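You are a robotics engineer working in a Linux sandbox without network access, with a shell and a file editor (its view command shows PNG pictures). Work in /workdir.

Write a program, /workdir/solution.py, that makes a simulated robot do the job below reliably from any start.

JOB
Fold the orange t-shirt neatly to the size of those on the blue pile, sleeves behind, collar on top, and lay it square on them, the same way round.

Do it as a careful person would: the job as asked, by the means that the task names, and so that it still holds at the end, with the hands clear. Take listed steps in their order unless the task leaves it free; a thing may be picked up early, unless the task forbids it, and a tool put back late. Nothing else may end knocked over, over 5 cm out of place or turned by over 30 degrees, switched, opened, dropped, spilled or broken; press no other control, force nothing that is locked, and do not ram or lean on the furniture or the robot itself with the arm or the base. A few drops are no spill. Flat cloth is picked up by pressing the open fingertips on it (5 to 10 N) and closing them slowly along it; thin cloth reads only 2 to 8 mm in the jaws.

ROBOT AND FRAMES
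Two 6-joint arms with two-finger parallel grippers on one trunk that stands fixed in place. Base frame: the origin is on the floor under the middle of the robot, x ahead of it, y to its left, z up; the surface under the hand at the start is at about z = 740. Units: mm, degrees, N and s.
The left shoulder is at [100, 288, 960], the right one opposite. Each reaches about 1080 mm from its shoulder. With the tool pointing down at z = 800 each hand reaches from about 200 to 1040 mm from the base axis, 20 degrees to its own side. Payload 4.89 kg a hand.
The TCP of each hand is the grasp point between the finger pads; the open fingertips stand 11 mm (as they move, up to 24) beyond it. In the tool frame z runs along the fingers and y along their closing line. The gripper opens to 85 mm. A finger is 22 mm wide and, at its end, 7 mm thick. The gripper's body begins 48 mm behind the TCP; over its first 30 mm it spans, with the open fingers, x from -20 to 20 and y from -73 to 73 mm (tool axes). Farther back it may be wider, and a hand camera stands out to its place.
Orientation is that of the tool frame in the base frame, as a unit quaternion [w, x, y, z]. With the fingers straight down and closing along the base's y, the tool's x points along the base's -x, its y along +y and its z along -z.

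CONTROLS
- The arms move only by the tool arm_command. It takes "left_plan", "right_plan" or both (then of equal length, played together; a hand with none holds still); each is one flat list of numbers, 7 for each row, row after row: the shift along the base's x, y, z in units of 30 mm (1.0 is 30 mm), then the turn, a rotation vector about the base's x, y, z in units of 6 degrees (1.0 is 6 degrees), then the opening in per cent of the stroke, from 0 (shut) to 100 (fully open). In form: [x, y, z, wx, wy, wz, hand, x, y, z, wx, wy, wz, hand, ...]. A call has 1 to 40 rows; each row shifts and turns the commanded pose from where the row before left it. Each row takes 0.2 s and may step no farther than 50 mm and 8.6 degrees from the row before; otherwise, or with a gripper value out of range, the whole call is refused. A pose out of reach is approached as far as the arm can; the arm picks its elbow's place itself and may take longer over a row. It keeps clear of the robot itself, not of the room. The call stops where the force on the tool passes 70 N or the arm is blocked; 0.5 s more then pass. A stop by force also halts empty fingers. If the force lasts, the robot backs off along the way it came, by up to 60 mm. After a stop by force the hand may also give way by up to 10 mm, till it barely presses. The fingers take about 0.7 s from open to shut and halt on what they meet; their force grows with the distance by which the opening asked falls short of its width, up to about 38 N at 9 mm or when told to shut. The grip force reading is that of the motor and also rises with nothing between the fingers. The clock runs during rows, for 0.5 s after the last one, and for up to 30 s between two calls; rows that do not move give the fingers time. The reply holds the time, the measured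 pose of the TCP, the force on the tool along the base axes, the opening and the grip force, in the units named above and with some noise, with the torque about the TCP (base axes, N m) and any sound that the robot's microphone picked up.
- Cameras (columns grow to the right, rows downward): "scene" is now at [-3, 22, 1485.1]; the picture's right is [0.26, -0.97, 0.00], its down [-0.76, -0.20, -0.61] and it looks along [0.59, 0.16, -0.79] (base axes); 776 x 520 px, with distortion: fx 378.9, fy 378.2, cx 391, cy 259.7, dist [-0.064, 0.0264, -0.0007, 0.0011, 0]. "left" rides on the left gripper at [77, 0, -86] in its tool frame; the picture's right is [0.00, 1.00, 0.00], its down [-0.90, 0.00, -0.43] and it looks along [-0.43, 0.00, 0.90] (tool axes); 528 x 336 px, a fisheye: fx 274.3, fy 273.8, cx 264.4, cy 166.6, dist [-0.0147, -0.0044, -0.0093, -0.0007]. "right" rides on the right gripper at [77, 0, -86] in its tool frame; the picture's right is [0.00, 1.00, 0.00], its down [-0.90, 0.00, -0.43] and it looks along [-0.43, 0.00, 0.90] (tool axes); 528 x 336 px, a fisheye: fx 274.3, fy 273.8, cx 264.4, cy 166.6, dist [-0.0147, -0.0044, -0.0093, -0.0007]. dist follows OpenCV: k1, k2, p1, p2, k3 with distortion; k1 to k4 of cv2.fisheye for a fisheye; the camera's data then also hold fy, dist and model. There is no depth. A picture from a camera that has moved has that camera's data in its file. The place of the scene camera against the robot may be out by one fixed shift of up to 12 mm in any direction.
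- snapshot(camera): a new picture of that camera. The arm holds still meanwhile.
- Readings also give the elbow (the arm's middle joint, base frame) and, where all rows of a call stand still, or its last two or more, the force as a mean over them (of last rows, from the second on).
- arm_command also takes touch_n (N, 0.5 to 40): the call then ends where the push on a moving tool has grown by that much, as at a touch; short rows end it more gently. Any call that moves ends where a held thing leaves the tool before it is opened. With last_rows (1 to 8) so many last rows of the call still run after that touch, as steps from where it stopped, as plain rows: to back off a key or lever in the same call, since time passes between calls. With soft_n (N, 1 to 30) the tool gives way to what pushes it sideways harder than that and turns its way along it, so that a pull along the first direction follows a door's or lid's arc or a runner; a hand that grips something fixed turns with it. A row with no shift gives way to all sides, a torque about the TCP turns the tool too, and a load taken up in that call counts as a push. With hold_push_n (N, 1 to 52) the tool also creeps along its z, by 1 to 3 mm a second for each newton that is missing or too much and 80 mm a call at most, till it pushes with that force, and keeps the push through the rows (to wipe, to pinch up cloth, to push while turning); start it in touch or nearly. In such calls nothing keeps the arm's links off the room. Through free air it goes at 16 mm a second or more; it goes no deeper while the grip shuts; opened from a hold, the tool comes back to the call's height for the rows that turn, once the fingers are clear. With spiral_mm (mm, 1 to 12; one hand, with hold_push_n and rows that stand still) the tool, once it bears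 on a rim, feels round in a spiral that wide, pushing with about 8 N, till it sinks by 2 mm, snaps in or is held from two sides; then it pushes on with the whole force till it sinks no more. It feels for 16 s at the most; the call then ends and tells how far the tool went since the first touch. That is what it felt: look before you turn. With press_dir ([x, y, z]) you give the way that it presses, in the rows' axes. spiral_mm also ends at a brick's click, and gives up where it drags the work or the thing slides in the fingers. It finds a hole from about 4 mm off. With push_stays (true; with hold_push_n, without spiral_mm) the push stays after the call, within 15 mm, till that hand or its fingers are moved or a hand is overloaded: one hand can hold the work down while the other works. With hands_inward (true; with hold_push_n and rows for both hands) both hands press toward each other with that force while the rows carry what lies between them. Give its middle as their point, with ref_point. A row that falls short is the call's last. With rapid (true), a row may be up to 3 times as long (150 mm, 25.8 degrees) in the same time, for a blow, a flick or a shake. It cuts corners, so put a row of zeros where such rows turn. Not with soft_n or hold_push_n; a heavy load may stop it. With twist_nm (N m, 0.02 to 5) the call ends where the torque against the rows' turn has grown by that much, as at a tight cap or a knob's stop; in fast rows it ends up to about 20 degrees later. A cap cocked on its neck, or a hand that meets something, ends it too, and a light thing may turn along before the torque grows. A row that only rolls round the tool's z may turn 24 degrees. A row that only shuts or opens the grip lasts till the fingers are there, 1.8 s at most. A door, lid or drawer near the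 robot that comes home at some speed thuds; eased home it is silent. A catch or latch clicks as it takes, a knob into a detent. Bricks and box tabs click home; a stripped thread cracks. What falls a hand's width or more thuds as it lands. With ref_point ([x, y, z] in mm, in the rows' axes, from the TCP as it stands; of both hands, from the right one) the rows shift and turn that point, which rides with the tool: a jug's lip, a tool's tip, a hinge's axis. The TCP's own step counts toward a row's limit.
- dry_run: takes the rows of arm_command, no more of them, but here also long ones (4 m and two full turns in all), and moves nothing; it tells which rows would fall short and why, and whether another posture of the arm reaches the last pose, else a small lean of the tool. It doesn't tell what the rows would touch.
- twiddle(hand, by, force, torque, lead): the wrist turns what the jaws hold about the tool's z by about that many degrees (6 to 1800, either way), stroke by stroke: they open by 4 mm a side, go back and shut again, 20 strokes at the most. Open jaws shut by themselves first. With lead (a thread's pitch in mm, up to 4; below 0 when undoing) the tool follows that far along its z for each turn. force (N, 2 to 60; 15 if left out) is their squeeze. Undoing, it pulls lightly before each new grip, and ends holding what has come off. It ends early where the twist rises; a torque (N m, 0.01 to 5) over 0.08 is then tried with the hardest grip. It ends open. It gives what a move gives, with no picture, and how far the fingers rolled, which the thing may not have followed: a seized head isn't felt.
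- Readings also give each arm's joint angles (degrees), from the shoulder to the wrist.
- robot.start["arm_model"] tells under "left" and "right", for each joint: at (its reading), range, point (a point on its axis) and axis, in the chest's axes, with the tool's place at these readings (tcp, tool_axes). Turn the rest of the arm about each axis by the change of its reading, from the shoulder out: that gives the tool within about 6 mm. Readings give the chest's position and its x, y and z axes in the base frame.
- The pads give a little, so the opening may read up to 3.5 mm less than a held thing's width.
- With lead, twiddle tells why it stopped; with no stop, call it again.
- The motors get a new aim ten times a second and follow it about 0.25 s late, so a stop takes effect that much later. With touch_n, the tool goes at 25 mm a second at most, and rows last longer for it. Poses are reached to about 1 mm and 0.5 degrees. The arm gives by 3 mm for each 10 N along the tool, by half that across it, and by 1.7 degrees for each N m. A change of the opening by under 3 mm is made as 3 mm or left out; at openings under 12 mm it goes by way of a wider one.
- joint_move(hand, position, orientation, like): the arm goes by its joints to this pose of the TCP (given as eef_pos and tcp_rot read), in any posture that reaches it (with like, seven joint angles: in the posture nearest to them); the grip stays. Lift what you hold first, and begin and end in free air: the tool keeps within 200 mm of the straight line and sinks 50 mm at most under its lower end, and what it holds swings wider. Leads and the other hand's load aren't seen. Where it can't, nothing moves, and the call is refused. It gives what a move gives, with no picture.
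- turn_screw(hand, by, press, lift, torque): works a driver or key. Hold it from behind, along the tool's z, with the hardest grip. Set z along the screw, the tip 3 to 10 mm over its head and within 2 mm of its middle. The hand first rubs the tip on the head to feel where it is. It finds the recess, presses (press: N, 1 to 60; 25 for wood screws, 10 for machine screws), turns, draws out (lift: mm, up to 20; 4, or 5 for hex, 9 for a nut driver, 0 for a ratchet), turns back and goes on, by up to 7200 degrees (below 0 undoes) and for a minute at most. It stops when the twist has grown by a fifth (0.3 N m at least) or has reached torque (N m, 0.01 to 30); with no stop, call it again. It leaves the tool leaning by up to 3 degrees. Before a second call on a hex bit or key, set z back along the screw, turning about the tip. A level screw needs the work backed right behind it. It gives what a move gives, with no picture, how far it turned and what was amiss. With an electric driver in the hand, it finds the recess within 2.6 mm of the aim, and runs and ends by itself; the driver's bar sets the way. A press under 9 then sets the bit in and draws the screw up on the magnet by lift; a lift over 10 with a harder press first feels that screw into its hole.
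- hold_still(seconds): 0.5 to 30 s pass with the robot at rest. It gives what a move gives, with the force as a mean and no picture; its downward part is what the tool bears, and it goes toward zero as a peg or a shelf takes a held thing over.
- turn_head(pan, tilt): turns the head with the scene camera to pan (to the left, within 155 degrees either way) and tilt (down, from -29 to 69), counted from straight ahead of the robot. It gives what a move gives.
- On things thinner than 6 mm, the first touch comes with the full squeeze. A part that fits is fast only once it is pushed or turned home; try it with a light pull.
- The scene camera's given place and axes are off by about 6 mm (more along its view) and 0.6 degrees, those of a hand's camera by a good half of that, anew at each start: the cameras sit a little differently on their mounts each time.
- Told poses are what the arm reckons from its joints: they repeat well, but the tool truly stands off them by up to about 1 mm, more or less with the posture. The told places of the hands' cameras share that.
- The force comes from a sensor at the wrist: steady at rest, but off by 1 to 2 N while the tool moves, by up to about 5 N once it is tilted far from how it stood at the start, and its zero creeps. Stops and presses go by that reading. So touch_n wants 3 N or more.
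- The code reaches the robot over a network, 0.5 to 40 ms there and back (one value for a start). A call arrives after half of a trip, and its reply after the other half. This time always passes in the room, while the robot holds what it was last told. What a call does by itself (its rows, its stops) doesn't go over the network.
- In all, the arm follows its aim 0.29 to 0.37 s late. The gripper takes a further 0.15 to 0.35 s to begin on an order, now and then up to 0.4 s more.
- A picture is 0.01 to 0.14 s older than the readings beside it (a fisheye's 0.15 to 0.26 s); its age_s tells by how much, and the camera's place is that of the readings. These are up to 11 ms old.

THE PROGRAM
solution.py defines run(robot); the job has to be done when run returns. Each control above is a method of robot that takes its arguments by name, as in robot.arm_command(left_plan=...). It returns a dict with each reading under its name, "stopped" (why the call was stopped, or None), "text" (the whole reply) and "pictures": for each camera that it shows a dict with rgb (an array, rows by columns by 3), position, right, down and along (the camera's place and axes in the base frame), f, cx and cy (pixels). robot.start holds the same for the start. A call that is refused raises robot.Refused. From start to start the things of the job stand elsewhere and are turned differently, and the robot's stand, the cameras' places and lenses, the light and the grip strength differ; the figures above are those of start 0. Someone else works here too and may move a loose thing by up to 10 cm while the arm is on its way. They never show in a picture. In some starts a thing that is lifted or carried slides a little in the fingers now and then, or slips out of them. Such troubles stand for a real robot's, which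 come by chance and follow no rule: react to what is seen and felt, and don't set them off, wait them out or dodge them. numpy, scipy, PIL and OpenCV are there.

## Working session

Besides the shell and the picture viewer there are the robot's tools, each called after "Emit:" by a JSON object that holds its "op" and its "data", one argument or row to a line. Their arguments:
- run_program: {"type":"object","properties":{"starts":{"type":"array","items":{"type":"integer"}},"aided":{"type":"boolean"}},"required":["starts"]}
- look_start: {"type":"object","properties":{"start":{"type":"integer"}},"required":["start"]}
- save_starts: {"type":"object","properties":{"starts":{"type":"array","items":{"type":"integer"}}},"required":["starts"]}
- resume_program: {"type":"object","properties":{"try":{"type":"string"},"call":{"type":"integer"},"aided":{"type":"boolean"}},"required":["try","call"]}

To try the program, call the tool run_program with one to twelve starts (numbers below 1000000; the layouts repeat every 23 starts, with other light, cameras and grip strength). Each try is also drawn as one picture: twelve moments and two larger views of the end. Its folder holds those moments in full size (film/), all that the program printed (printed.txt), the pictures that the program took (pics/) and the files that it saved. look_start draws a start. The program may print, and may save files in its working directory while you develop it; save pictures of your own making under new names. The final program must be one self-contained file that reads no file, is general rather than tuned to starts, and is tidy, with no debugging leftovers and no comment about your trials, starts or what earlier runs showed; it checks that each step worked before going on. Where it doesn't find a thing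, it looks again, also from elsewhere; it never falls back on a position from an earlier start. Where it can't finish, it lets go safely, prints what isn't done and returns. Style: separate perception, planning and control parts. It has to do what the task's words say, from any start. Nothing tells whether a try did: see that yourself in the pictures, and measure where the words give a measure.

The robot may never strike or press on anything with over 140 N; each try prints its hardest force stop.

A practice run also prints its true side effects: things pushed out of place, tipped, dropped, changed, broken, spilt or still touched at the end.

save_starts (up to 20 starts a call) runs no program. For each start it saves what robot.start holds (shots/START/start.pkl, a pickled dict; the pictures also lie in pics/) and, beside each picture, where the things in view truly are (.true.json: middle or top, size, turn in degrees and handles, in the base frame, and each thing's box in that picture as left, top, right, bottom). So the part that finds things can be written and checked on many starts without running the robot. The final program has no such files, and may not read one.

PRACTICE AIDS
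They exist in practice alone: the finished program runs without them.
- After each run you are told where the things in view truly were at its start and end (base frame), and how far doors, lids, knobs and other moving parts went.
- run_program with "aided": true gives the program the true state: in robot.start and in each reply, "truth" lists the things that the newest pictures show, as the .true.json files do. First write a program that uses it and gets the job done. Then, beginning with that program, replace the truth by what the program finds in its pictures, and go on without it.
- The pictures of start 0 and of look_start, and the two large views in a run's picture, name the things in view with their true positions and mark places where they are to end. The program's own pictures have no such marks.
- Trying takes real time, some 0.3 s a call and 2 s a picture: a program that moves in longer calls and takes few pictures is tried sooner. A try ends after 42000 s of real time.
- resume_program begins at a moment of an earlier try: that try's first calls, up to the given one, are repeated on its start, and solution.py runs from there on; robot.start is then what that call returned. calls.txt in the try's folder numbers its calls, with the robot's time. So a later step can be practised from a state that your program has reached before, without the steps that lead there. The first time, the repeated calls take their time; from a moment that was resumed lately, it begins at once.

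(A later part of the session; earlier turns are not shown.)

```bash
        # The last fold turns the shirt over, so it is laid out the opposite way to those on the pile.
        self.turn = 0 if pile.axes[0][0] < 0 else 180
        near, far = Frame((self.x, self.y), 180), Frame((self.x + 350, self.y), 0)
        self.first_lay, self.second_lay = (near, far) if self.turn == 0 else (far, near)

    def rope(self, hand):
        """The way on which one hand lays the hanging shirt down across the lane, as (place, height)."""
        x = max(self.table[0] + 140, 570)
        way = ((-200, 600), (-185, 500), (170, 130), (330, 20)) if hand == self.lead else ((60, 600), (50, 500), (-120, 150), (-200, 20))
        return [(np.array([x, self.y + self.free * y]), height) for y, height in way]

    def folding_place(self):
        """The shirt's frame that keeps it on the table and off the pile, and asks the least of the arms."""
        rim = np.array([(-20, 60), (-20, 190), SLEEVE_TIP + (0, 15), SLEEVE_END + (10, 20), (330, 190)])
        rim = np.vstack([rim, mirror(rim)])
        # Along, to the side, and the reach that the arm has there without leaning; how much that counts.
        tasks = np.array([(FOLD, 85, 880, 3), (155, 235, 900, 2), (150, -25, 900, 1), (325, 160, 880, 0.5), (-50, 160, 700, 0.1)])

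        def cost(frame):
            places = frame.place(rim)
            total = 0.05 * (frame.turn - self.turn) ** 2 + 0.02 * abs(frame.origin[1] - self.y)
            total += 10 * np.maximum(np.array(self.table)[[0, 2]] + 25 - places, 0).sum()
            total += 10 * np.maximum(places + 25 - np.array(self.table)[[1, 3]], 0).sum()
            pile = frame.local(self.pile_rim)
            needed = np.interp(pile[:, 0], [-120, -20, 60, 220, 260, 350, 400], [0, 230, 295, 295, 225, 225, 0])
            total += 10 * max((needed - np.abs(pile[:, 1])).max(), 0)
            for hand in HANDS:
                hands = frame.place(mirror(tasks[:, :2], frame.side(hand)))
                reach = np.linalg.norm(hands - shoulder(hand)[:2], axis=1)
                total += (np.maximum(reach - tasks[:, 2], 0) + np.maximum(385 - reach, 0) + np.maximum(385 - hands[:, 0], 0)) @ tasks[:, 3]
            return total

        start = self.x + (0 if self.turn == 0 else 300)
        return min((Frame((start + dx, self.y + dy), self.turn + turn)
                    for dx, dy, turn in product(range(-20, 81, 20), range(-100, 61, 20) if self.free > 0 else range(-60, 101, 20), range(-20, 21, 5))), key=cost)


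def side_fold(hand, start, shirt, grip, height):
    """The arc that takes a pinched cuff over to the other side, and the way in which the hand then leaves."""
    side = shirt.side(hand)
    held = mirror(shirt.local(grip.edge - grip.bite * grip.across), side)
    end = above(shirt.place((held[0], side * (2 * CREASE + 17 - held[1]))), height)
    onward = shirt.direction(mirror(shirt.axes @ grip.across))
    spin, rise = wrap(angle(onward) - angle(grip.across), 180), 0.31 * distance(start.tip, end)
    arc = []
    for t in np.linspace(0, np.pi, 7)[1:]:
        part = (1 - np.cos(t)) / 2
        tip = start.tip + (end - start.tip) * part + [0, 0, rise * np.sin(t)]
        arc.append(within_reach(hand, Pose(tip, start.yaw + spin * t / np.pi, start.lean * (1 - part))))
    return arc, onward


def stacking(pile, yaws, length, span):
    """Poses that set the hanging package's collar end on the pile's and lower the rest along it."""
    hanging = length - 16
    start = -length / 2 - 17
    end = start + hanging
    way = ((start - 15, length + 26), (start - 3, hanging - 5), (start + 0.4 * hanging, 0.68 * hanging),
           (end - 35, 60), (end - 5, 15), (end + 20, 10))
    return [pair(pile, yaws, along, PILE_HEIGHT + height, span) for along, height in way]


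def stacking_place(pile):
    """The pile's frame, slid along its length toward the robot as far as both hands need to reach over it."""
    yaws = {hand: wrap(pile.turn, 180) - 90 * SIDE[hand] for hand in HANDS}
    for slide in range(0, 300, 15):
        place = pile.moved(-slide * np.sign(pile.axes[0][0]))
        if all(np.linalg.norm(pose.lean) < limit and Posture(hand, pose).feasible()
               for both, limit in zip(stacking(place, yaws, 245, 185), (58, 52, 50, 40, 32, 32)) for hand, pose in both.items()):
            break
    return place


def push(pile, by):
    """A hand, its poses and how far they slide the pile along its length: by, or as much of it as the hand can."""
    way = pile.axes[0] * np.sign(by)
    strokes = []
    for hand in HANDS:
        poses, done = [], 0.0
        for along in [-30, *np.linspace(0, abs(by), 6)]:
            place = pile.origin + way * (along - PILE_LENGTH / 2 - PILE_BULGE - 9)
            options = (Pose(above(place, abs(lean) / 6 - 6), wrap(angle(way), 180), way * lean, 85.0) for lean in (21, 14, 28, 7, 0, -7, -14))
            pose = next((p for p in options if Posture(hand, p).feasible() and Posture(hand, p.but((0, 0, 100))).feasible()), None)
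            if pose is None:
                break
            poses.append(pose)
            done = max(along, 0)
        strokes.append((done + sum(pose.lean @ way for pose in poses) / 10, hand, poses, done * np.sign(by)))
    return max(strokes, key=lambda stroke: stroke[0])[1:]


E
cat > f/e_act.py <<'E'
# ---------------------------------------------------------------- Control

class Arms:
    """Moves both hands through poses, and takes pictures."""

    def __init__(self, robot):
        self.robot, self.reading = robot, robot.start
        self.opening = {hand: self.width(hand) if self.width(hand) > 15 else 0.0 for hand in HANDS}

    def width(self, hand):
        return self.reading[hand + "_gripper_width"]

    def force(self, hand):
        return np.array(self.reading[hand + "_wrist_force"], float)

    def holds(self, hand):
        return self.opening[hand] == 0 and self.width(hand) > 0.6

    def pose(self, hand):
        w, x, y, z = self.reading[hand + "_tcp_rot"]
        rotation = Rotation.from_quat([x, y, z, w])
        forward = rotation.apply([0, 0, 1])
        tip = np.array(self.reading[hand + "_eef_pos"], float) + TIP * forward
        lean = unit(forward[:2]) * np.degrees(np.arccos(np.clip(-forward[2], -1, 1)))
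        yaw = -(tool_down(0, lean).inv() * rotation).as_rotvec(degrees=True)[2]
        middle = bearing(hand, tip)
        return Pose(tip, middle + wrap(yaw - middle), lean)

    def move(self, paths, step=48.0, settle=0):
        """Takes the hands through lists of poses (None: stay), side by side, and tells whether they arrived."""
        paths = {hand: path if isinstance(path, list) else [path] for hand, path in paths.items()}
        now, rows = {hand: self.pose(hand) for hand in paths}, {hand: [] for hand in paths}
        for k in range(max(map(len, paths.values()))):
            goal = {hand: path[k] if k < len(path) and path[k] else now[hand] for hand, path in paths.items()}
            count = max(self._rows_needed(now[hand], goal[hand], step) for hand in paths)
            for hand in paths:
                if goal[hand].opening is not None:
                    self.opening[hand] = goal[hand].opening
                rows[hand] += self._rows(now[hand], goal[hand], count, self.opening[hand])
            now = goal
        for hand in paths:
            rows[hand] += [[0.0] * 6 + rows[hand][-1][6:]] * settle
        for first in range(0, max(map(len, rows.values())), 40):
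            plans = {hand + "_plan": np.ravel(rows[hand][first:first + 40]).tolist() for hand in rows}
            self.reading = self.robot.arm_command(rapid=step > 48, **plans)
            if self.reading["stopped"]:
                break
        return all(np.linalg.norm(self.pose(hand).tip - now[hand].tip) < 15 for hand in paths)

    @staticmethod
    def _rows_needed(a, b, step):
        tilt = np.linalg.norm(b.lean - a.lean)
        way = np.linalg.norm(b.tip - a.tip) + TIP * np.radians(tilt)
        turn = abs(b.yaw - a.yaw) * (1 + tilt / 400) + tilt
        return int(max(1, np.ceil(way / step), np.ceil(turn / (step / 5 if step > 48 else 8))))

    @staticmethod
    def _rows(a, b, count, opening):
        parts = np.linspace(0, 1, count + 1)
        turns = [tool_down(a.yaw + t * (b.yaw - a.yaw), a.lean + t * (b.lean - a.lean)) for t in parts]
        places = [a.tip + t * (b.tip - a.tip) - TIP * turn.apply([0, 0, 1]) for t, turn in zip(parts, turns)]
        return [[*((places[i + 1] - places[i]) / 30), *((turns[i + 1] * turns[i].inv()).as_rotvec(degrees=True) / 6),
                 min(100.0, opening / 0.85)] for i in range(count)]

    def turn_head(self, pan, tilt):
        self.reading = self.robot.turn_head(pan=pan, tilt=tilt)

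    def pictures(self, *cameras):
        bodies = [rod for hand in HANDS for rod in Posture(hand, self.pose(hand)).rods(self.width(hand))]
        return [dict(self.robot.snapshot(camera=name)["pictures"][name], bodies=bodies) for name in cameras]

    def look(self, places, height):
        """Pictures from the hands' cameras over the given places, the hands kept apart."""
        places = {hand: np.array(xy, float) for hand, xy in places.items()}
        if len(places) == 2:
            gap = max(270 - places["left"][1] + places["right"][1], 0)
            places = {hand: xy + (0, SIDE[hand] * gap / 2) for hand, xy in places.items()}
        self.move({hand: viewpoint(hand, xy, height) for hand, xy in places.items()}, 110, 1)
        return self.pictures(*places)


class Hands(Arms):
    """Pinches, carries and lets go of cloth."""

    def __init__(self, robot):
        super().__init__(robot)
        self.twist = dict.fromkeys(HANDS, 0.0)

    def reach(self, paths, step=48.0, settle=0):
        """A move that has to arrive, and with whatever the hands hold."""
        holding = [hand for hand in HANDS if self.holds(hand)]
        arrived = self.move(paths, step, settle)
        for hand in holding:
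            if self.opening[hand] == 0 and not self.holds(hand):
                raise Setback("the cloth slipped out of the %s hand" % hand)
        if not arrived:
            raise Setback("a hand did not get where it should")

    def pinch(self, grips, tries=3):
        """Aims each grip from just above it, presses the open fingertips on the cloth and closes them."""
        for deeper in range(tries):
            touch = {hand: grip.approach(hand) for hand, grip in grips.items()}
            self.reach({hand: pose.but((0, 0, 80)) for hand, pose in touch.items()}, 110, 1)
            for (hand, grip), picture in zip(grips.items(), self.pictures(*grips)):
                grip.aim(TopView([picture], around(grip.centre, 100), height=2 + grip.base + grip.thickness, cell=1.5))
                touch[hand] = within_reach(hand, touch[hand].but(tip=np.append(grip.centre, touch[hand].tip[2] - deeper)), 808)
                self.twist[hand] = touch[hand].yaw - angle(grip.outward)
            idle = {hand: self.force(hand)[2] for hand in grips}
            self.reach({hand: [pose.but((0, 0, z)) for z in (44, 32, 20, 8, 0)] for hand, pose in touch.items()})
            rise = {hand: np.clip(0.3 * (self.force(hand)[2] - idle[hand] - 7), -2.5 - 0.2 * grips[hand].thickness, 8) for hand in grips}
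            self.move({hand: self.pose(hand).but((0, 0, rise[hand]), opening=0.0) for hand in grips})
            if max(map(self.width, grips)) > 22:
                self.move({hand: self.pose(hand) for hand in grips})
            grips = {hand: grip for hand, grip in grips.items() if not self.holds(hand)}
            if not grips:
                return
            self.move({hand: self.pose(hand).but((0, 0, 60), opening=30.0) for hand in grips}, 60)
            for grip in grips.values():
                grip.deepen()
        raise Setback("the fingers did not get hold of the cloth")

    def release(self, ways, brush=0.0):
        """Opens the hands and takes them away and up; first, level, by brush, to stroke the cloth flat."""
        paths = {}
        for hand, way in ways.items():
            pose = self.pose(hand)
            steps = ((brush / 2, 0), (brush, 0)) if brush else ((8, 12),)
            paths[hand] = [pose.but(opening=24.0)] + [within_reach(hand, pose.but((*(way * along), up)))
                                                      for along, up in (*steps, (brush + 12, 45), (brush + 12, 110))]
        self.move(paths)

    def facing(self, hand, outward):
        """The yaw that turns the outer side of the held cloth that way."""
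        yaw = self.pose(hand).yaw
        return yaw + wrap(self.twist[hand] + angle(outward) - yaw)

    def yaws(self, frame):
        return {hand: self.facing(hand, frame.side(hand) * frame.axes[1]) for hand in HANDS}

    def span(self):
        return distance(self.pose("left").tip, self.pose("right").tip)

    def tension(self):
        return (self.force("right") - self.force("left")) @ unit(self.pose("left").tip - self.pose("right").tip) / 2

    def hang(self, frame, along, height, span, step):
        """Lifts the cloth across a frame and spreads the hands until it is just taut. Returns their yaws and span."""
        yaws = self.yaws(frame)
        top = pair(frame, yaws, along, height, span)
        now = {hand: self.pose(hand) for hand in HANDS}
        lifted = {hand: within_reach(hand, pose.but((*(0.3 * (top[hand].tip - pose.tip)[:2]), max(200 + TABLE_Z - pose.tip[2], 0))))
                  for hand, pose in now.items()}
        self.reach(together([lifted, top]), 80, 1)
        for _ in range(7):
            if self.tension() > 1.2:
                break
            span += step
            self.reach(pair(frame, yaws, along, height, span))
        return yaws, span - np.clip(3 * (self.tension() - 3), 0, 25)

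    def lay(self, frame, length, span):
        """Hangs the cloth from both hands and draws it down onto the table, up to a frame. Returns where they end."""
        yaws, span = self.hang(frame, -length - 50, length + 50, span, 25)
        way = ((-length - 35, length - 5), (-0.45 * length, 0.33 * length), (-50, 28), (0, 14))
        self.reach(together([pair(frame, yaws, along, height, span) for along, height in way]))
        return {hand: self.pose(hand).tip[:2] for hand in HANDS}


E
cat > f/g_job.py <<'E'
# ---------------------------------------------------------------- The job

class Job:
    """The steps of the job. Each checks its result and raises Setback if the shirt has to be taken up anew."""

    def __init__(self, robot):
        self.hands = Hands(robot)
        self.table = self.pile = self.layout = None
        self.slid = 0.0  # how far the pile has been slid along its length
        self.hint = None  # near which place the shirt is best taken up
        self.tangles = 0

    def attempt(self):
        if self.layout is None or not self.hands.holds(self.layout.lead):
            self.take_corner()
        self.take_opposite_corner()
        self.take_sleeves()
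        self.take_hem()
        shirt = self.fold_in_half()
        self.fold_sides(shirt)
        self.stack(shirt)
        self.inspect()

    def view(self, pictures, height=2.0):
        """The shirt as the pictures show it. Notes it if they also show that the pile has been moved."""
        self.place_pile(track_pile(pictures, self.pile))
        return TopView(pictures, self.table, self.table, orange, height)

    def place_pile(self, pile):
        self.pile, self.layout = pile, Layout(self.table, pile, self.layout and self.layout.lead)

    def survey(self):
        """Finds the table, the pile and the shirt, from further places if need be. Returns the last two and the pictures."""
        pictures = []
        for pan, x, y in ((0, 620, 330), (25, 850, 400), (-25, 500, 200)):
            self.hands.turn_head(pan, 45)
            pictures += self.hands.look({hand: (x, y * SIDE[hand]) for hand in HANDS}, 540) + self.hands.pictures("scene")
            self.table = self.table or find_table(pictures)
            if self.table:
                pile, shirt = find_pile(pictures, self.table), find_shirt(pictures, self.table)
                if shirt is not None and (pile is not None or self.pile):
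                    return pile, shirt, pictures
        raise Setback("the pile or the shirt is not to be seen")

    def measure_pile(self, near):
        """Looks at the pile from above, from other places too if need be."""
        hand = "left" if near[1] > (self.table[2] + self.table[3]) / 2 else "right"
        for shift, height in (((0, 0), 420), ((-50, 0), 340), ((40, 50 * SIDE[hand]), 500)):
            picture, = self.hands.look({hand: near + shift}, height)
            pile = measure_pile(picture, near, self.pile and self.pile.turn)
            if pile:
                return self.place_pile(pile)
        raise Setback("the pile is not seen clearly")

    def take_corner(self):
        hands = self.hands
        pile, shirt, pictures = self.survey()
        if self.pile is None:
            self.measure_pile(pile)
        lead, other = self.layout.lead, self.layout.other
        target = shirt.mean(0) if self.hint is None else (shirt.mean(0) + self.hint) / 2
        hands.move({other: resting(other), lead: viewpoint(lead, target, 420)}, 110, 1)
        close = hands.pictures(lead)
        points = self.view(close + pictures, 6).blob()
        hint, self.hint = self.hint, None
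        if len(points) < 1000:
            raise Setback("the shirt is not seen clearly")
        hands.pinch({lead: choose_corner(points, lead, self.pile, hint)})

    def lay_rope(self, hand, watch):
        """Lets the shirt hang from one hand and lays it down at full length; the other hand goes to watch."""
        hands, way = self.hands, self.layout.rope(hand)
        yaw = hands.facing(hand, way[-1][0] - way[0][0])
        top, *down = [within_reach(hand, Pose(above(place, height), yaw)) for place, height in way]
        pose = hands.pose(hand)
        lifted = within_reach(hand, pose.but((0, 0, max(TABLE_Z + 250 - pose.tip[2], 0))))
        hands.reach({hand: [lifted, top], OTHER[hand]: [None, resting(OTHER[hand])]}, 80, 1)
        hands.reach({hand: down, OTHER[hand]: [None, None, watch]}, 48, 1)

    def take_opposite_corner(self):
        lead, other = self.layout.lead, self.layout.other
        way = np.array([0.0, SIDE[other]])
        self.lay_rope(lead, viewpoint(other, self.layout.rope(lead)[0][0] - 60 * way, 450))
        points = self.view(self.hands.pictures(other), 4).blob()
        if len(points) < 1000:
            points = self.view(self.hands.look({other: self.layout.rope(lead)[0][0]}, 540) + self.hands.pictures("scene"), 4).blob()
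        if len(points) < 1000:
            raise Setback("the shirt's far end is not to be seen")
        grip = TipGrip.farthest(points, way)
        if on_pile(self.pile, grip.centre, 25):
            raise Setback("the shirt's far end lies at the pile")
        self.hands.pinch({other: grip})

    def take_sleeves(self):
        hands, lead, other, laid = self.hands, self.layout.lead, self.layout.other, self.layout.first_lay
        ends = hands.lay(laid, 320, min(max(hands.span(), 380), 500))
        hands.release({other: unit(laid.direction((1, laid.side(other))))})
        sleeves = find_sleeves(self.view(hands.look({other: laid.place((-190, 60 * laid.side(other)))}, 520)), laid, ends)
        if sleeves is None:
            self.tangles += 1
            if self.tangles % 2 == 0:
                hands.release({lead: unit(laid.direction((1, laid.side(lead))))})
                self.hint = ends[other]
            raise Setback("the shirt did not open out")
        if distance(sleeves[lead][0], ends[lead]) > 60:
            hands.release({lead: unit(laid.direction((1, laid.side(lead))))})
        hands.pinch({hand: TipGrip(*sleeves[hand]) for hand in HANDS if not hands.holds(hand)})

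    def take_hem(self):
        hands, laid = self.hands, self.layout.second_lay
        ends = hands.lay(laid, 360, 440)
        hands.release({hand: unit(laid.direction((1, laid.side(hand)))) for hand in HANDS})
        self.hint = ends[self.layout.lead]
        shirt, match = find_skirt(self.view(hands.look(dict.fromkeys(HANDS, laid.place((-220, 0))), 500)), laid)
        if match < 0.45:
            raise Setback("the shirt's hem does not lie flat")
        self.hint = None
        hands.pinch({hand: EdgeGrip(shirt.place(mirror(HEM - (16, 0), shirt.side(hand))), shirt.side(hand) * shirt.axes[1], shirt.axes[0])
                     for hand in HANDS})

    def fold_in_half(self):
        """Lays the shirt down collar first and takes its hem back onto its shoulders. Returns the shirt's frame."""
        hands, place = self.hands, self.layout.folding_place()
        watch = (125, 115) if self.layout.turn == 0 else (165, 135)
        for enough in (0.5, 0.5, 0.4):
            yaws, span = hands.hang(place, -50, LENGTH + 40, hands.span() - 18, 10)
            hands.reach(together([pair(place, yaws, along, height, span) for along, height in ((-30, LENGTH - 6), (150, 325), (325, 200))]))
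            hands.reach(together([pair(place, yaws, along, height, span, (lean, 0))
                                  for along, height, lean in ((255, 170, 0), (190, 150, -8), (*watch, -16))]), 48, 1)
            view = self.view(hands.pictures(*HANDS))
            shirt, match = find_shoulders(view, place)
            if match > enough:
                break
        else:
            raise Setback("the shirt's shoulders do not lie flat")
        yaws, end = hands.yaws(shirt), 2 * FOLD - LENGTH + 30
        hands.reach(together([pair(shirt, yaws, along, height, span) for along, height in ((end + 25, 55), (end, 14))]))
        hands.release({hand: unit(shirt.direction((-1, 2 * shirt.side(hand)))) for hand in HANDS})
        if shows_front(view, shirt):
            self.hint = shirt.place(mirror(SLEEVE_TIP, shirt.side(self.layout.other)))
            raise Setback("the shirt lies face up")
        shirt, match = find_halved(self.view(hands.look(dict.fromkeys(HANDS, shirt.place((120, 0))), 450)), shirt)
        if match < 0.4:
            self.hint = shirt.place(mirror(SLEEVE_TIP, shirt.side(self.layout.lead)))
            raise Setback("the halved shirt does not lie flat")
        return shirt

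    def fold_sides(self, shirt):
        """One hand holds its cuff down while the other takes its side over the middle; then the first follows."""
        hands, lead, other = self.hands, self.layout.lead, self.layout.other
        cuff, across = 0.45 * SLEEVE_TIP + 0.55 * SLEEVE_END, leftward(unit(SLEEVE_END - SLEEVE_TIP))
        grips = {hand: EdgeGrip(shirt.place(mirror(cuff, shirt.side(hand))), shirt.direction(mirror(across, shirt.side(hand))))
                 for hand in HANDS}
        hands.pinch(grips)
        for hand, height in ((lead, 16), (other, 22)):
            arc, onward = side_fold(hand, hands.pose(hand), shirt, grips[hand], height)
            hands.reach({hand: arc}, 60)
            hands.release({hand: onward}, 40)
            if hand == lead:
                hands.move({lead: viewpoint(lead, shirt.place((120, 300 * shirt.side(lead))), 420)}, 110)

    def slide_pile(self, by):
        """Pushes the pile along its length, low on its end, with the open fingers."""
        for _ in range(3):
            if abs(by) < 10:
                return
            hand, poses, done = push(self.pile, by)
            if not done:
                break
            start, end = poses[0], poses[-1]
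            self.hands.move({OTHER[hand]: resting(OTHER[hand]), hand: [None, within_reach(hand, start.but((0, 0, 160)))]}, 110)
            self.hands.reach({hand: [start.but((0, 0, 45)), start]}, 30)
            arrived = self.hands.move({hand: poses[1:]}, 18)
            done += (self.hands.pose(hand).tip - end.tip)[:2] @ self.pile.axes[0] * (not arrived)
            back = -np.sign(by) * self.pile.axes[0]
            self.hands.move({hand: [within_reach(hand, self.hands.pose(hand).but((*(back * away), up))) for away, up in ((25, 6), (40, 160))]}, 60)
            self.place_pile(self.pile.moved(done))
            self.slid, by = self.slid + done, by - done
        if abs(by) > 25:
            raise Setback("the pile could not be slid")

    def stack(self, shirt):
        """Takes the package by its folded end and lays it over onto the pile, slid into reach if need be."""
        hands, lead, other = self.hands, self.layout.lead, self.layout.other
        self.measure_pile(self.pile.origin)
        by = self.pile.local(stacking_place(self.pile).origin)[0]
        if abs(by) > 10:
            self.slide_pile(by)
            self.measure_pile(self.pile.origin)
        hands.move({other: viewpoint(other, self.pile.origin, 420), lead: viewpoint(lead, shirt.place((130, 0)), 420)}, 110, 1)
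        points = self.view(hands.pictures(lead, other), 10).blob(shirt.place((130, 0)))
        if len(points) < 1000:
            raise Setback("the folded shirt is not to be seen")
        package, (length, width) = extent(points, shirt)
        if misfit(length, width) > 28:
            raise Setback("the folded shirt measures %.0f by %.0f mm" % (length, width))
        fold = package.moved(length / 2)
        grips = {}
        for hand in HANDS:
            side = fold.side(hand)
            grips[hand] = EdgeGrip(fold.place((0, side * (width / 2 - 22))), fold.axes[0], side * fold.axes[1], 20, 22, 14,
                                   outward=side * fold.axes[1], thickness=8, scoop=9, yaw=-90 * SIDE[hand])
        hands.pinch(grips)
        span, yaws = hands.span(), hands.yaws(fold)
        lift = [pair(fold, yaws, along, height, span + wider) for along, height, wider in ((-15, 30, 3), (-80, 160, 10), (-190, length + 30, 16))]
        yaws, span = hands.yaws(self.pile), span + 18
        hands.reach(together(lift + stacking(self.pile, yaws, length, span)[:1]), 70, 1)
        self.place_pile(track_pile(hands.pictures(*HANDS), self.pile))
        hands.reach(together(stacking(self.pile, yaws, length, span)), 40)
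        hands.release(dict.fromkeys(HANDS, self.pile.axes[0]), 30)

    def inspect(self):
        """Measures the shirt against the pile under it."""
        hands, lead, other = self.hands, self.layout.lead, self.layout.other
        hands.move({lead: resting(lead), other: [None, viewpoint(other, self.pile.origin, 460)]}, 110, 1)
        points = TopView(hands.pictures(other), around(self.pile.origin, 350), self.table, orange, PILE_HEIGHT + 8).blob()
        if len(points) < 1000:
            raise Setback("the shirt is not on the pile")
        middle, (length, width) = extent(points, self.pile)
        off = np.abs(self.pile.local(middle.origin)) + np.abs(np.array([length - PILE_LENGTH, width - PILE_WIDTH]) / 2 - PILE_BULGE)
        print("The shirt measures %.0f by %.0f mm and lies within %.0f mm of the pile's edges." % (length, width, off.max()))
        if max(misfit(length, width), off.max()) > 27:
            raise Setback("the shirt does not lie square on the pile")

    def recover(self, keep=True):
        """After a setback, leaves the shirt in the lead hand if that still holds it and may keep it, else on the table."""
        hands = self.hands
        holder = self.layout and next((hand for hand in (self.layout.lead, self.layout.other) if hands.holds(hand)), None)
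        free = {hand: unit(shoulder(hand)[:2] - hands.pose(hand).tip[:2]) for hand in HANDS
                if hand != holder and (hands.opening[hand] == 0 or hands.pose(hand).tip[2] < TABLE_Z + 100)}
        if free:
            hands.release(free)
        if holder and not (keep and holder == self.layout.lead):
            try:
                self.lay_rope(holder, None)
            except Setback as setback:
                print("Setback: %s." % setback)
            hands.release({holder: np.array([0.0, SIDE[holder]])})
            self.hint = self.layout.rope(holder)[0][0] + (0, 60 * self.layout.free)

    def leave(self):
        """Pushes the pile back to where it stood, and takes the hands away."""
        try:
            self.slide_pile(-self.slid)
        except Setback as setback:
            print("Not done: the pile is not back in its place, as %s." % setback)
        self.hands.move({hand: resting(hand) for hand in HANDS}, 110)


def run(robot):
    job = Job(robot)
    for tries_left in reversed(range(ATTEMPTS)):
        try:
            job.attempt()
            break
        except (Setback, robot.Refused) as setback:
            print("Setback: %s." % setback)
            job.recover(keep=tries_left > 0)
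    else:
        print("Not done: the shirt does not lie folded on the pile.")
    job.leave()
E
python3 - <<'E'
s=open('/workdir/f/d_plan.py').read()
s=s.replace('def within_reach(hand, pose):','def within_reach(hand, pose, limit=790):').replace('if 240 < stretch < 790:','if 240 < stretch < limit:')
s=s.replace('''    def __init__(self, table, pile):
        self.table, self.pile = table, pile
        self.lead = "left" if pile.origin[1] < (table[2] + table[3]) / 2 else "right"''','''    def __init__(self, table, pile, lead=None):
        self.table = table
        self.lead = lead or ("left" if pile.origin[1] < (table[2] + table[3]) / 2 else "right")''')
s=s.replace('''def stacking(pile''','''def misfit(length, width):
    """By how much a size differs from that of the shirts on the pile."""
    return max(abs(length - PILE_LENGTH - 2 * PILE_BULGE), abs(width - PILE_WIDTH - 2 * PILE_BULGE))


def stacking(pile''')
open('/workdir/f/d_plan.py','w').write(s)
s=open('/workdir/f/a_head.py').read()
s=s.replace('TABLE_Z = 740.0\n','ATTEMPTS = 8\nTABLE_Z = 740.0\n')
open('/workdir/f/a_head.py','w').write(s)
E
python3 - <<'E'
import json
T={0:(292,1122,-557,842),1:(447,1247,-602,797),2:(497,1307,-757,647),3:(347,1152,-507,887),4:(597,1397,-752,642),5:(342,1157,-707,702),6:(447,1272,-797,607),7:(207,1012,-667,757),8:(207,997,-757,647),9:(497,1332,-762,642),10:(202,992,-852,567),11:(397,1207,-752,652),12:(247,1067,-502,897),13:(397,1212,-742,667),14:(297,1112,-747,657),15:(197,997,-857,552),16:(247,1057,-712,702),17:(352,1167,-707,702),18:(200,997,-652,752),19:(652,1452,-657,747),20:(257,1047,-602,807),21:(200,1000,-700,700),22:(547,1372,-607,807)}
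json.dump(T,open('/workdir/tools/tables.json','w'))
E
cat > /tmp/d2.py <<'E'
import sys,json,time; sys.path.insert(0,'/workdir/tools')
from ev import *
G=final(); T=json.load(open('/workdir/tools/tables.json'))
for n in range(23):
    th=json.load(open(f'/workdir/shots/{n}/pics/000_scene.true.json'))['things']; p=max((t for t in th if 'folded' in t['name']),key=lambda t:t['centre'][2])
    pile=G['Frame'](p['centre'],p['yaw']-90); t0=time.time(); L=G['Layout'](T[str(n)],pile); f=L.folding_place(); t1=time.time()
    sp=G['stacking_place'](pile); by=pile.local(sp.origin)[0]; t2=time.time()
    o=f"{n} {L.lead} lane {L.x:.0f} {L.y:.0f} fold {f.origin.round()} {f.turn} slide {by:.0f} t{t1-t0:.1f} {t2-t1:.1f}"
    if abs(by)>10:
        for P,b in ((pile,by),(sp,-by)):
            h,ps,d=G['push'](P,b); o+=f" | {h} {d:.0f} {[int(round(q.lean@(P.axes[0]*np.sign(b)))) for q in ps]}"
    print(o)
E
python3 /tmp/d2.py
```

```text
0 left lane 425 300 fold [405. 320.] 0.0 slide 0 t0.0 0.0
1 left lane 477 289 fold [557. 329.] -20.0 slide 0 t0.0 0.0
2 left lane 527 103 fold [547.  63.] 0.0 slide 0 t0.0 0.0
3 left lane 425 357 fold [425. 357.] -10.0 slide 0 t0.0 0.0
4 left lane 627 11 fold [647.  31.] 0.0 slide 225 t0.0 0.1 | right 225 [-14, -7, 0, 14, 21, 21, 21] | right -225 [21, 21, 21, 21, 21, 21, 21]
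5 left lane 425 187 fold [485. 187.] 0.0 slide 0 t0.0 0.0
6 left lane 477 71 fold [497.  91.] 0.0 slide 0 t0.0 0.0
7 right lane 425 -44 fold [725. -64.] 180.0 slide -15 t0.0 0.0 | left -15 [14, 21, 21, 21, 21, 21, 21] | left 15 [21, 21, 21, 21, 21, 21, 21]
8 right lane 425 -82 fold [725. -82.] 185.0 slide -60 t0.0 0.0 | left -60 [0, 7, 7, 7, 14, 14, 14] | left 60 [21, 21, 21, 21, 21, 21, 21]
9 left lane 527 69 fold [547.  89.] 0.0 slide 0 t0.0 0.0
10 right lane 425 -296 fold [ 725. -256.] 190.0 slide 0 t0.0 0.0
11 left lane 427 15 fold [447.  35.] 0.0 slide 30 t0.0 0.0 | right 30 [14, 21, 21, 21, 21, 21, 21] | right -30 [21, 21, 21, 21, 21, 21, 21]
12 left lane 425 234 fold [465. 274.] -5.0 slide 0 t0.0 0.0
13 left lane 427 72 fold [467.  92.] 0.0 slide 0 t0.0 0.0
14 left lane 425 100 fold [485. 120.] 0.0 slide 0 t0.0 0.0
15 left lane 425 0 fold [445.   0.] 0.0 slide 0 t0.0 0.0
16 left lane 425 187 fold [485. 207.] -5.0 slide 0 t0.0 0.0
17 left lane 425 174 fold [485. 194.] 0.0 slide 0 t0.0 0.0
18 right lane 425 -66 fold [725. -66.] 180.0 slide -90 t0.0 0.0 | left -90 [-7, 0, 0, 7, 7, 14, 14] | left 90 [21, 21, 21, 21, 21, 21, 21]
19 left lane 682 115 fold [702. 135.] 0.0 slide 75 t0.0 0.0 | right 75 [-14, -7, -7, 0, 0, 7, 7] | left -75 [21, 21, 21, 21, 21, 21, 21]
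20 right lane 425 0 fold [725.   0.] 180.0 slide -150 t0.0 0.1 | left -150 [14, 21, 21, 21, 21, 21, 21] | left 150 [-7, 0, 7, 14, 21, 21, 21]
21 right lane 425 -139 fold [725. -79.] 185.0 slide -90 t0.0 0.0 | left -90 [-14, -7, -7, 0, 0, 7, 7] | left 90 [21, 21, 21, 21, 21, 21, 21]
22 left lane 577 133 fold [597. 153.] 0.0 slide 75 t0.0 0.0 | right 75 [7, 7, 14, 14, 21, 21, 21] | left -75 [21, 21, 21, 21, 21, 21, 21]
```

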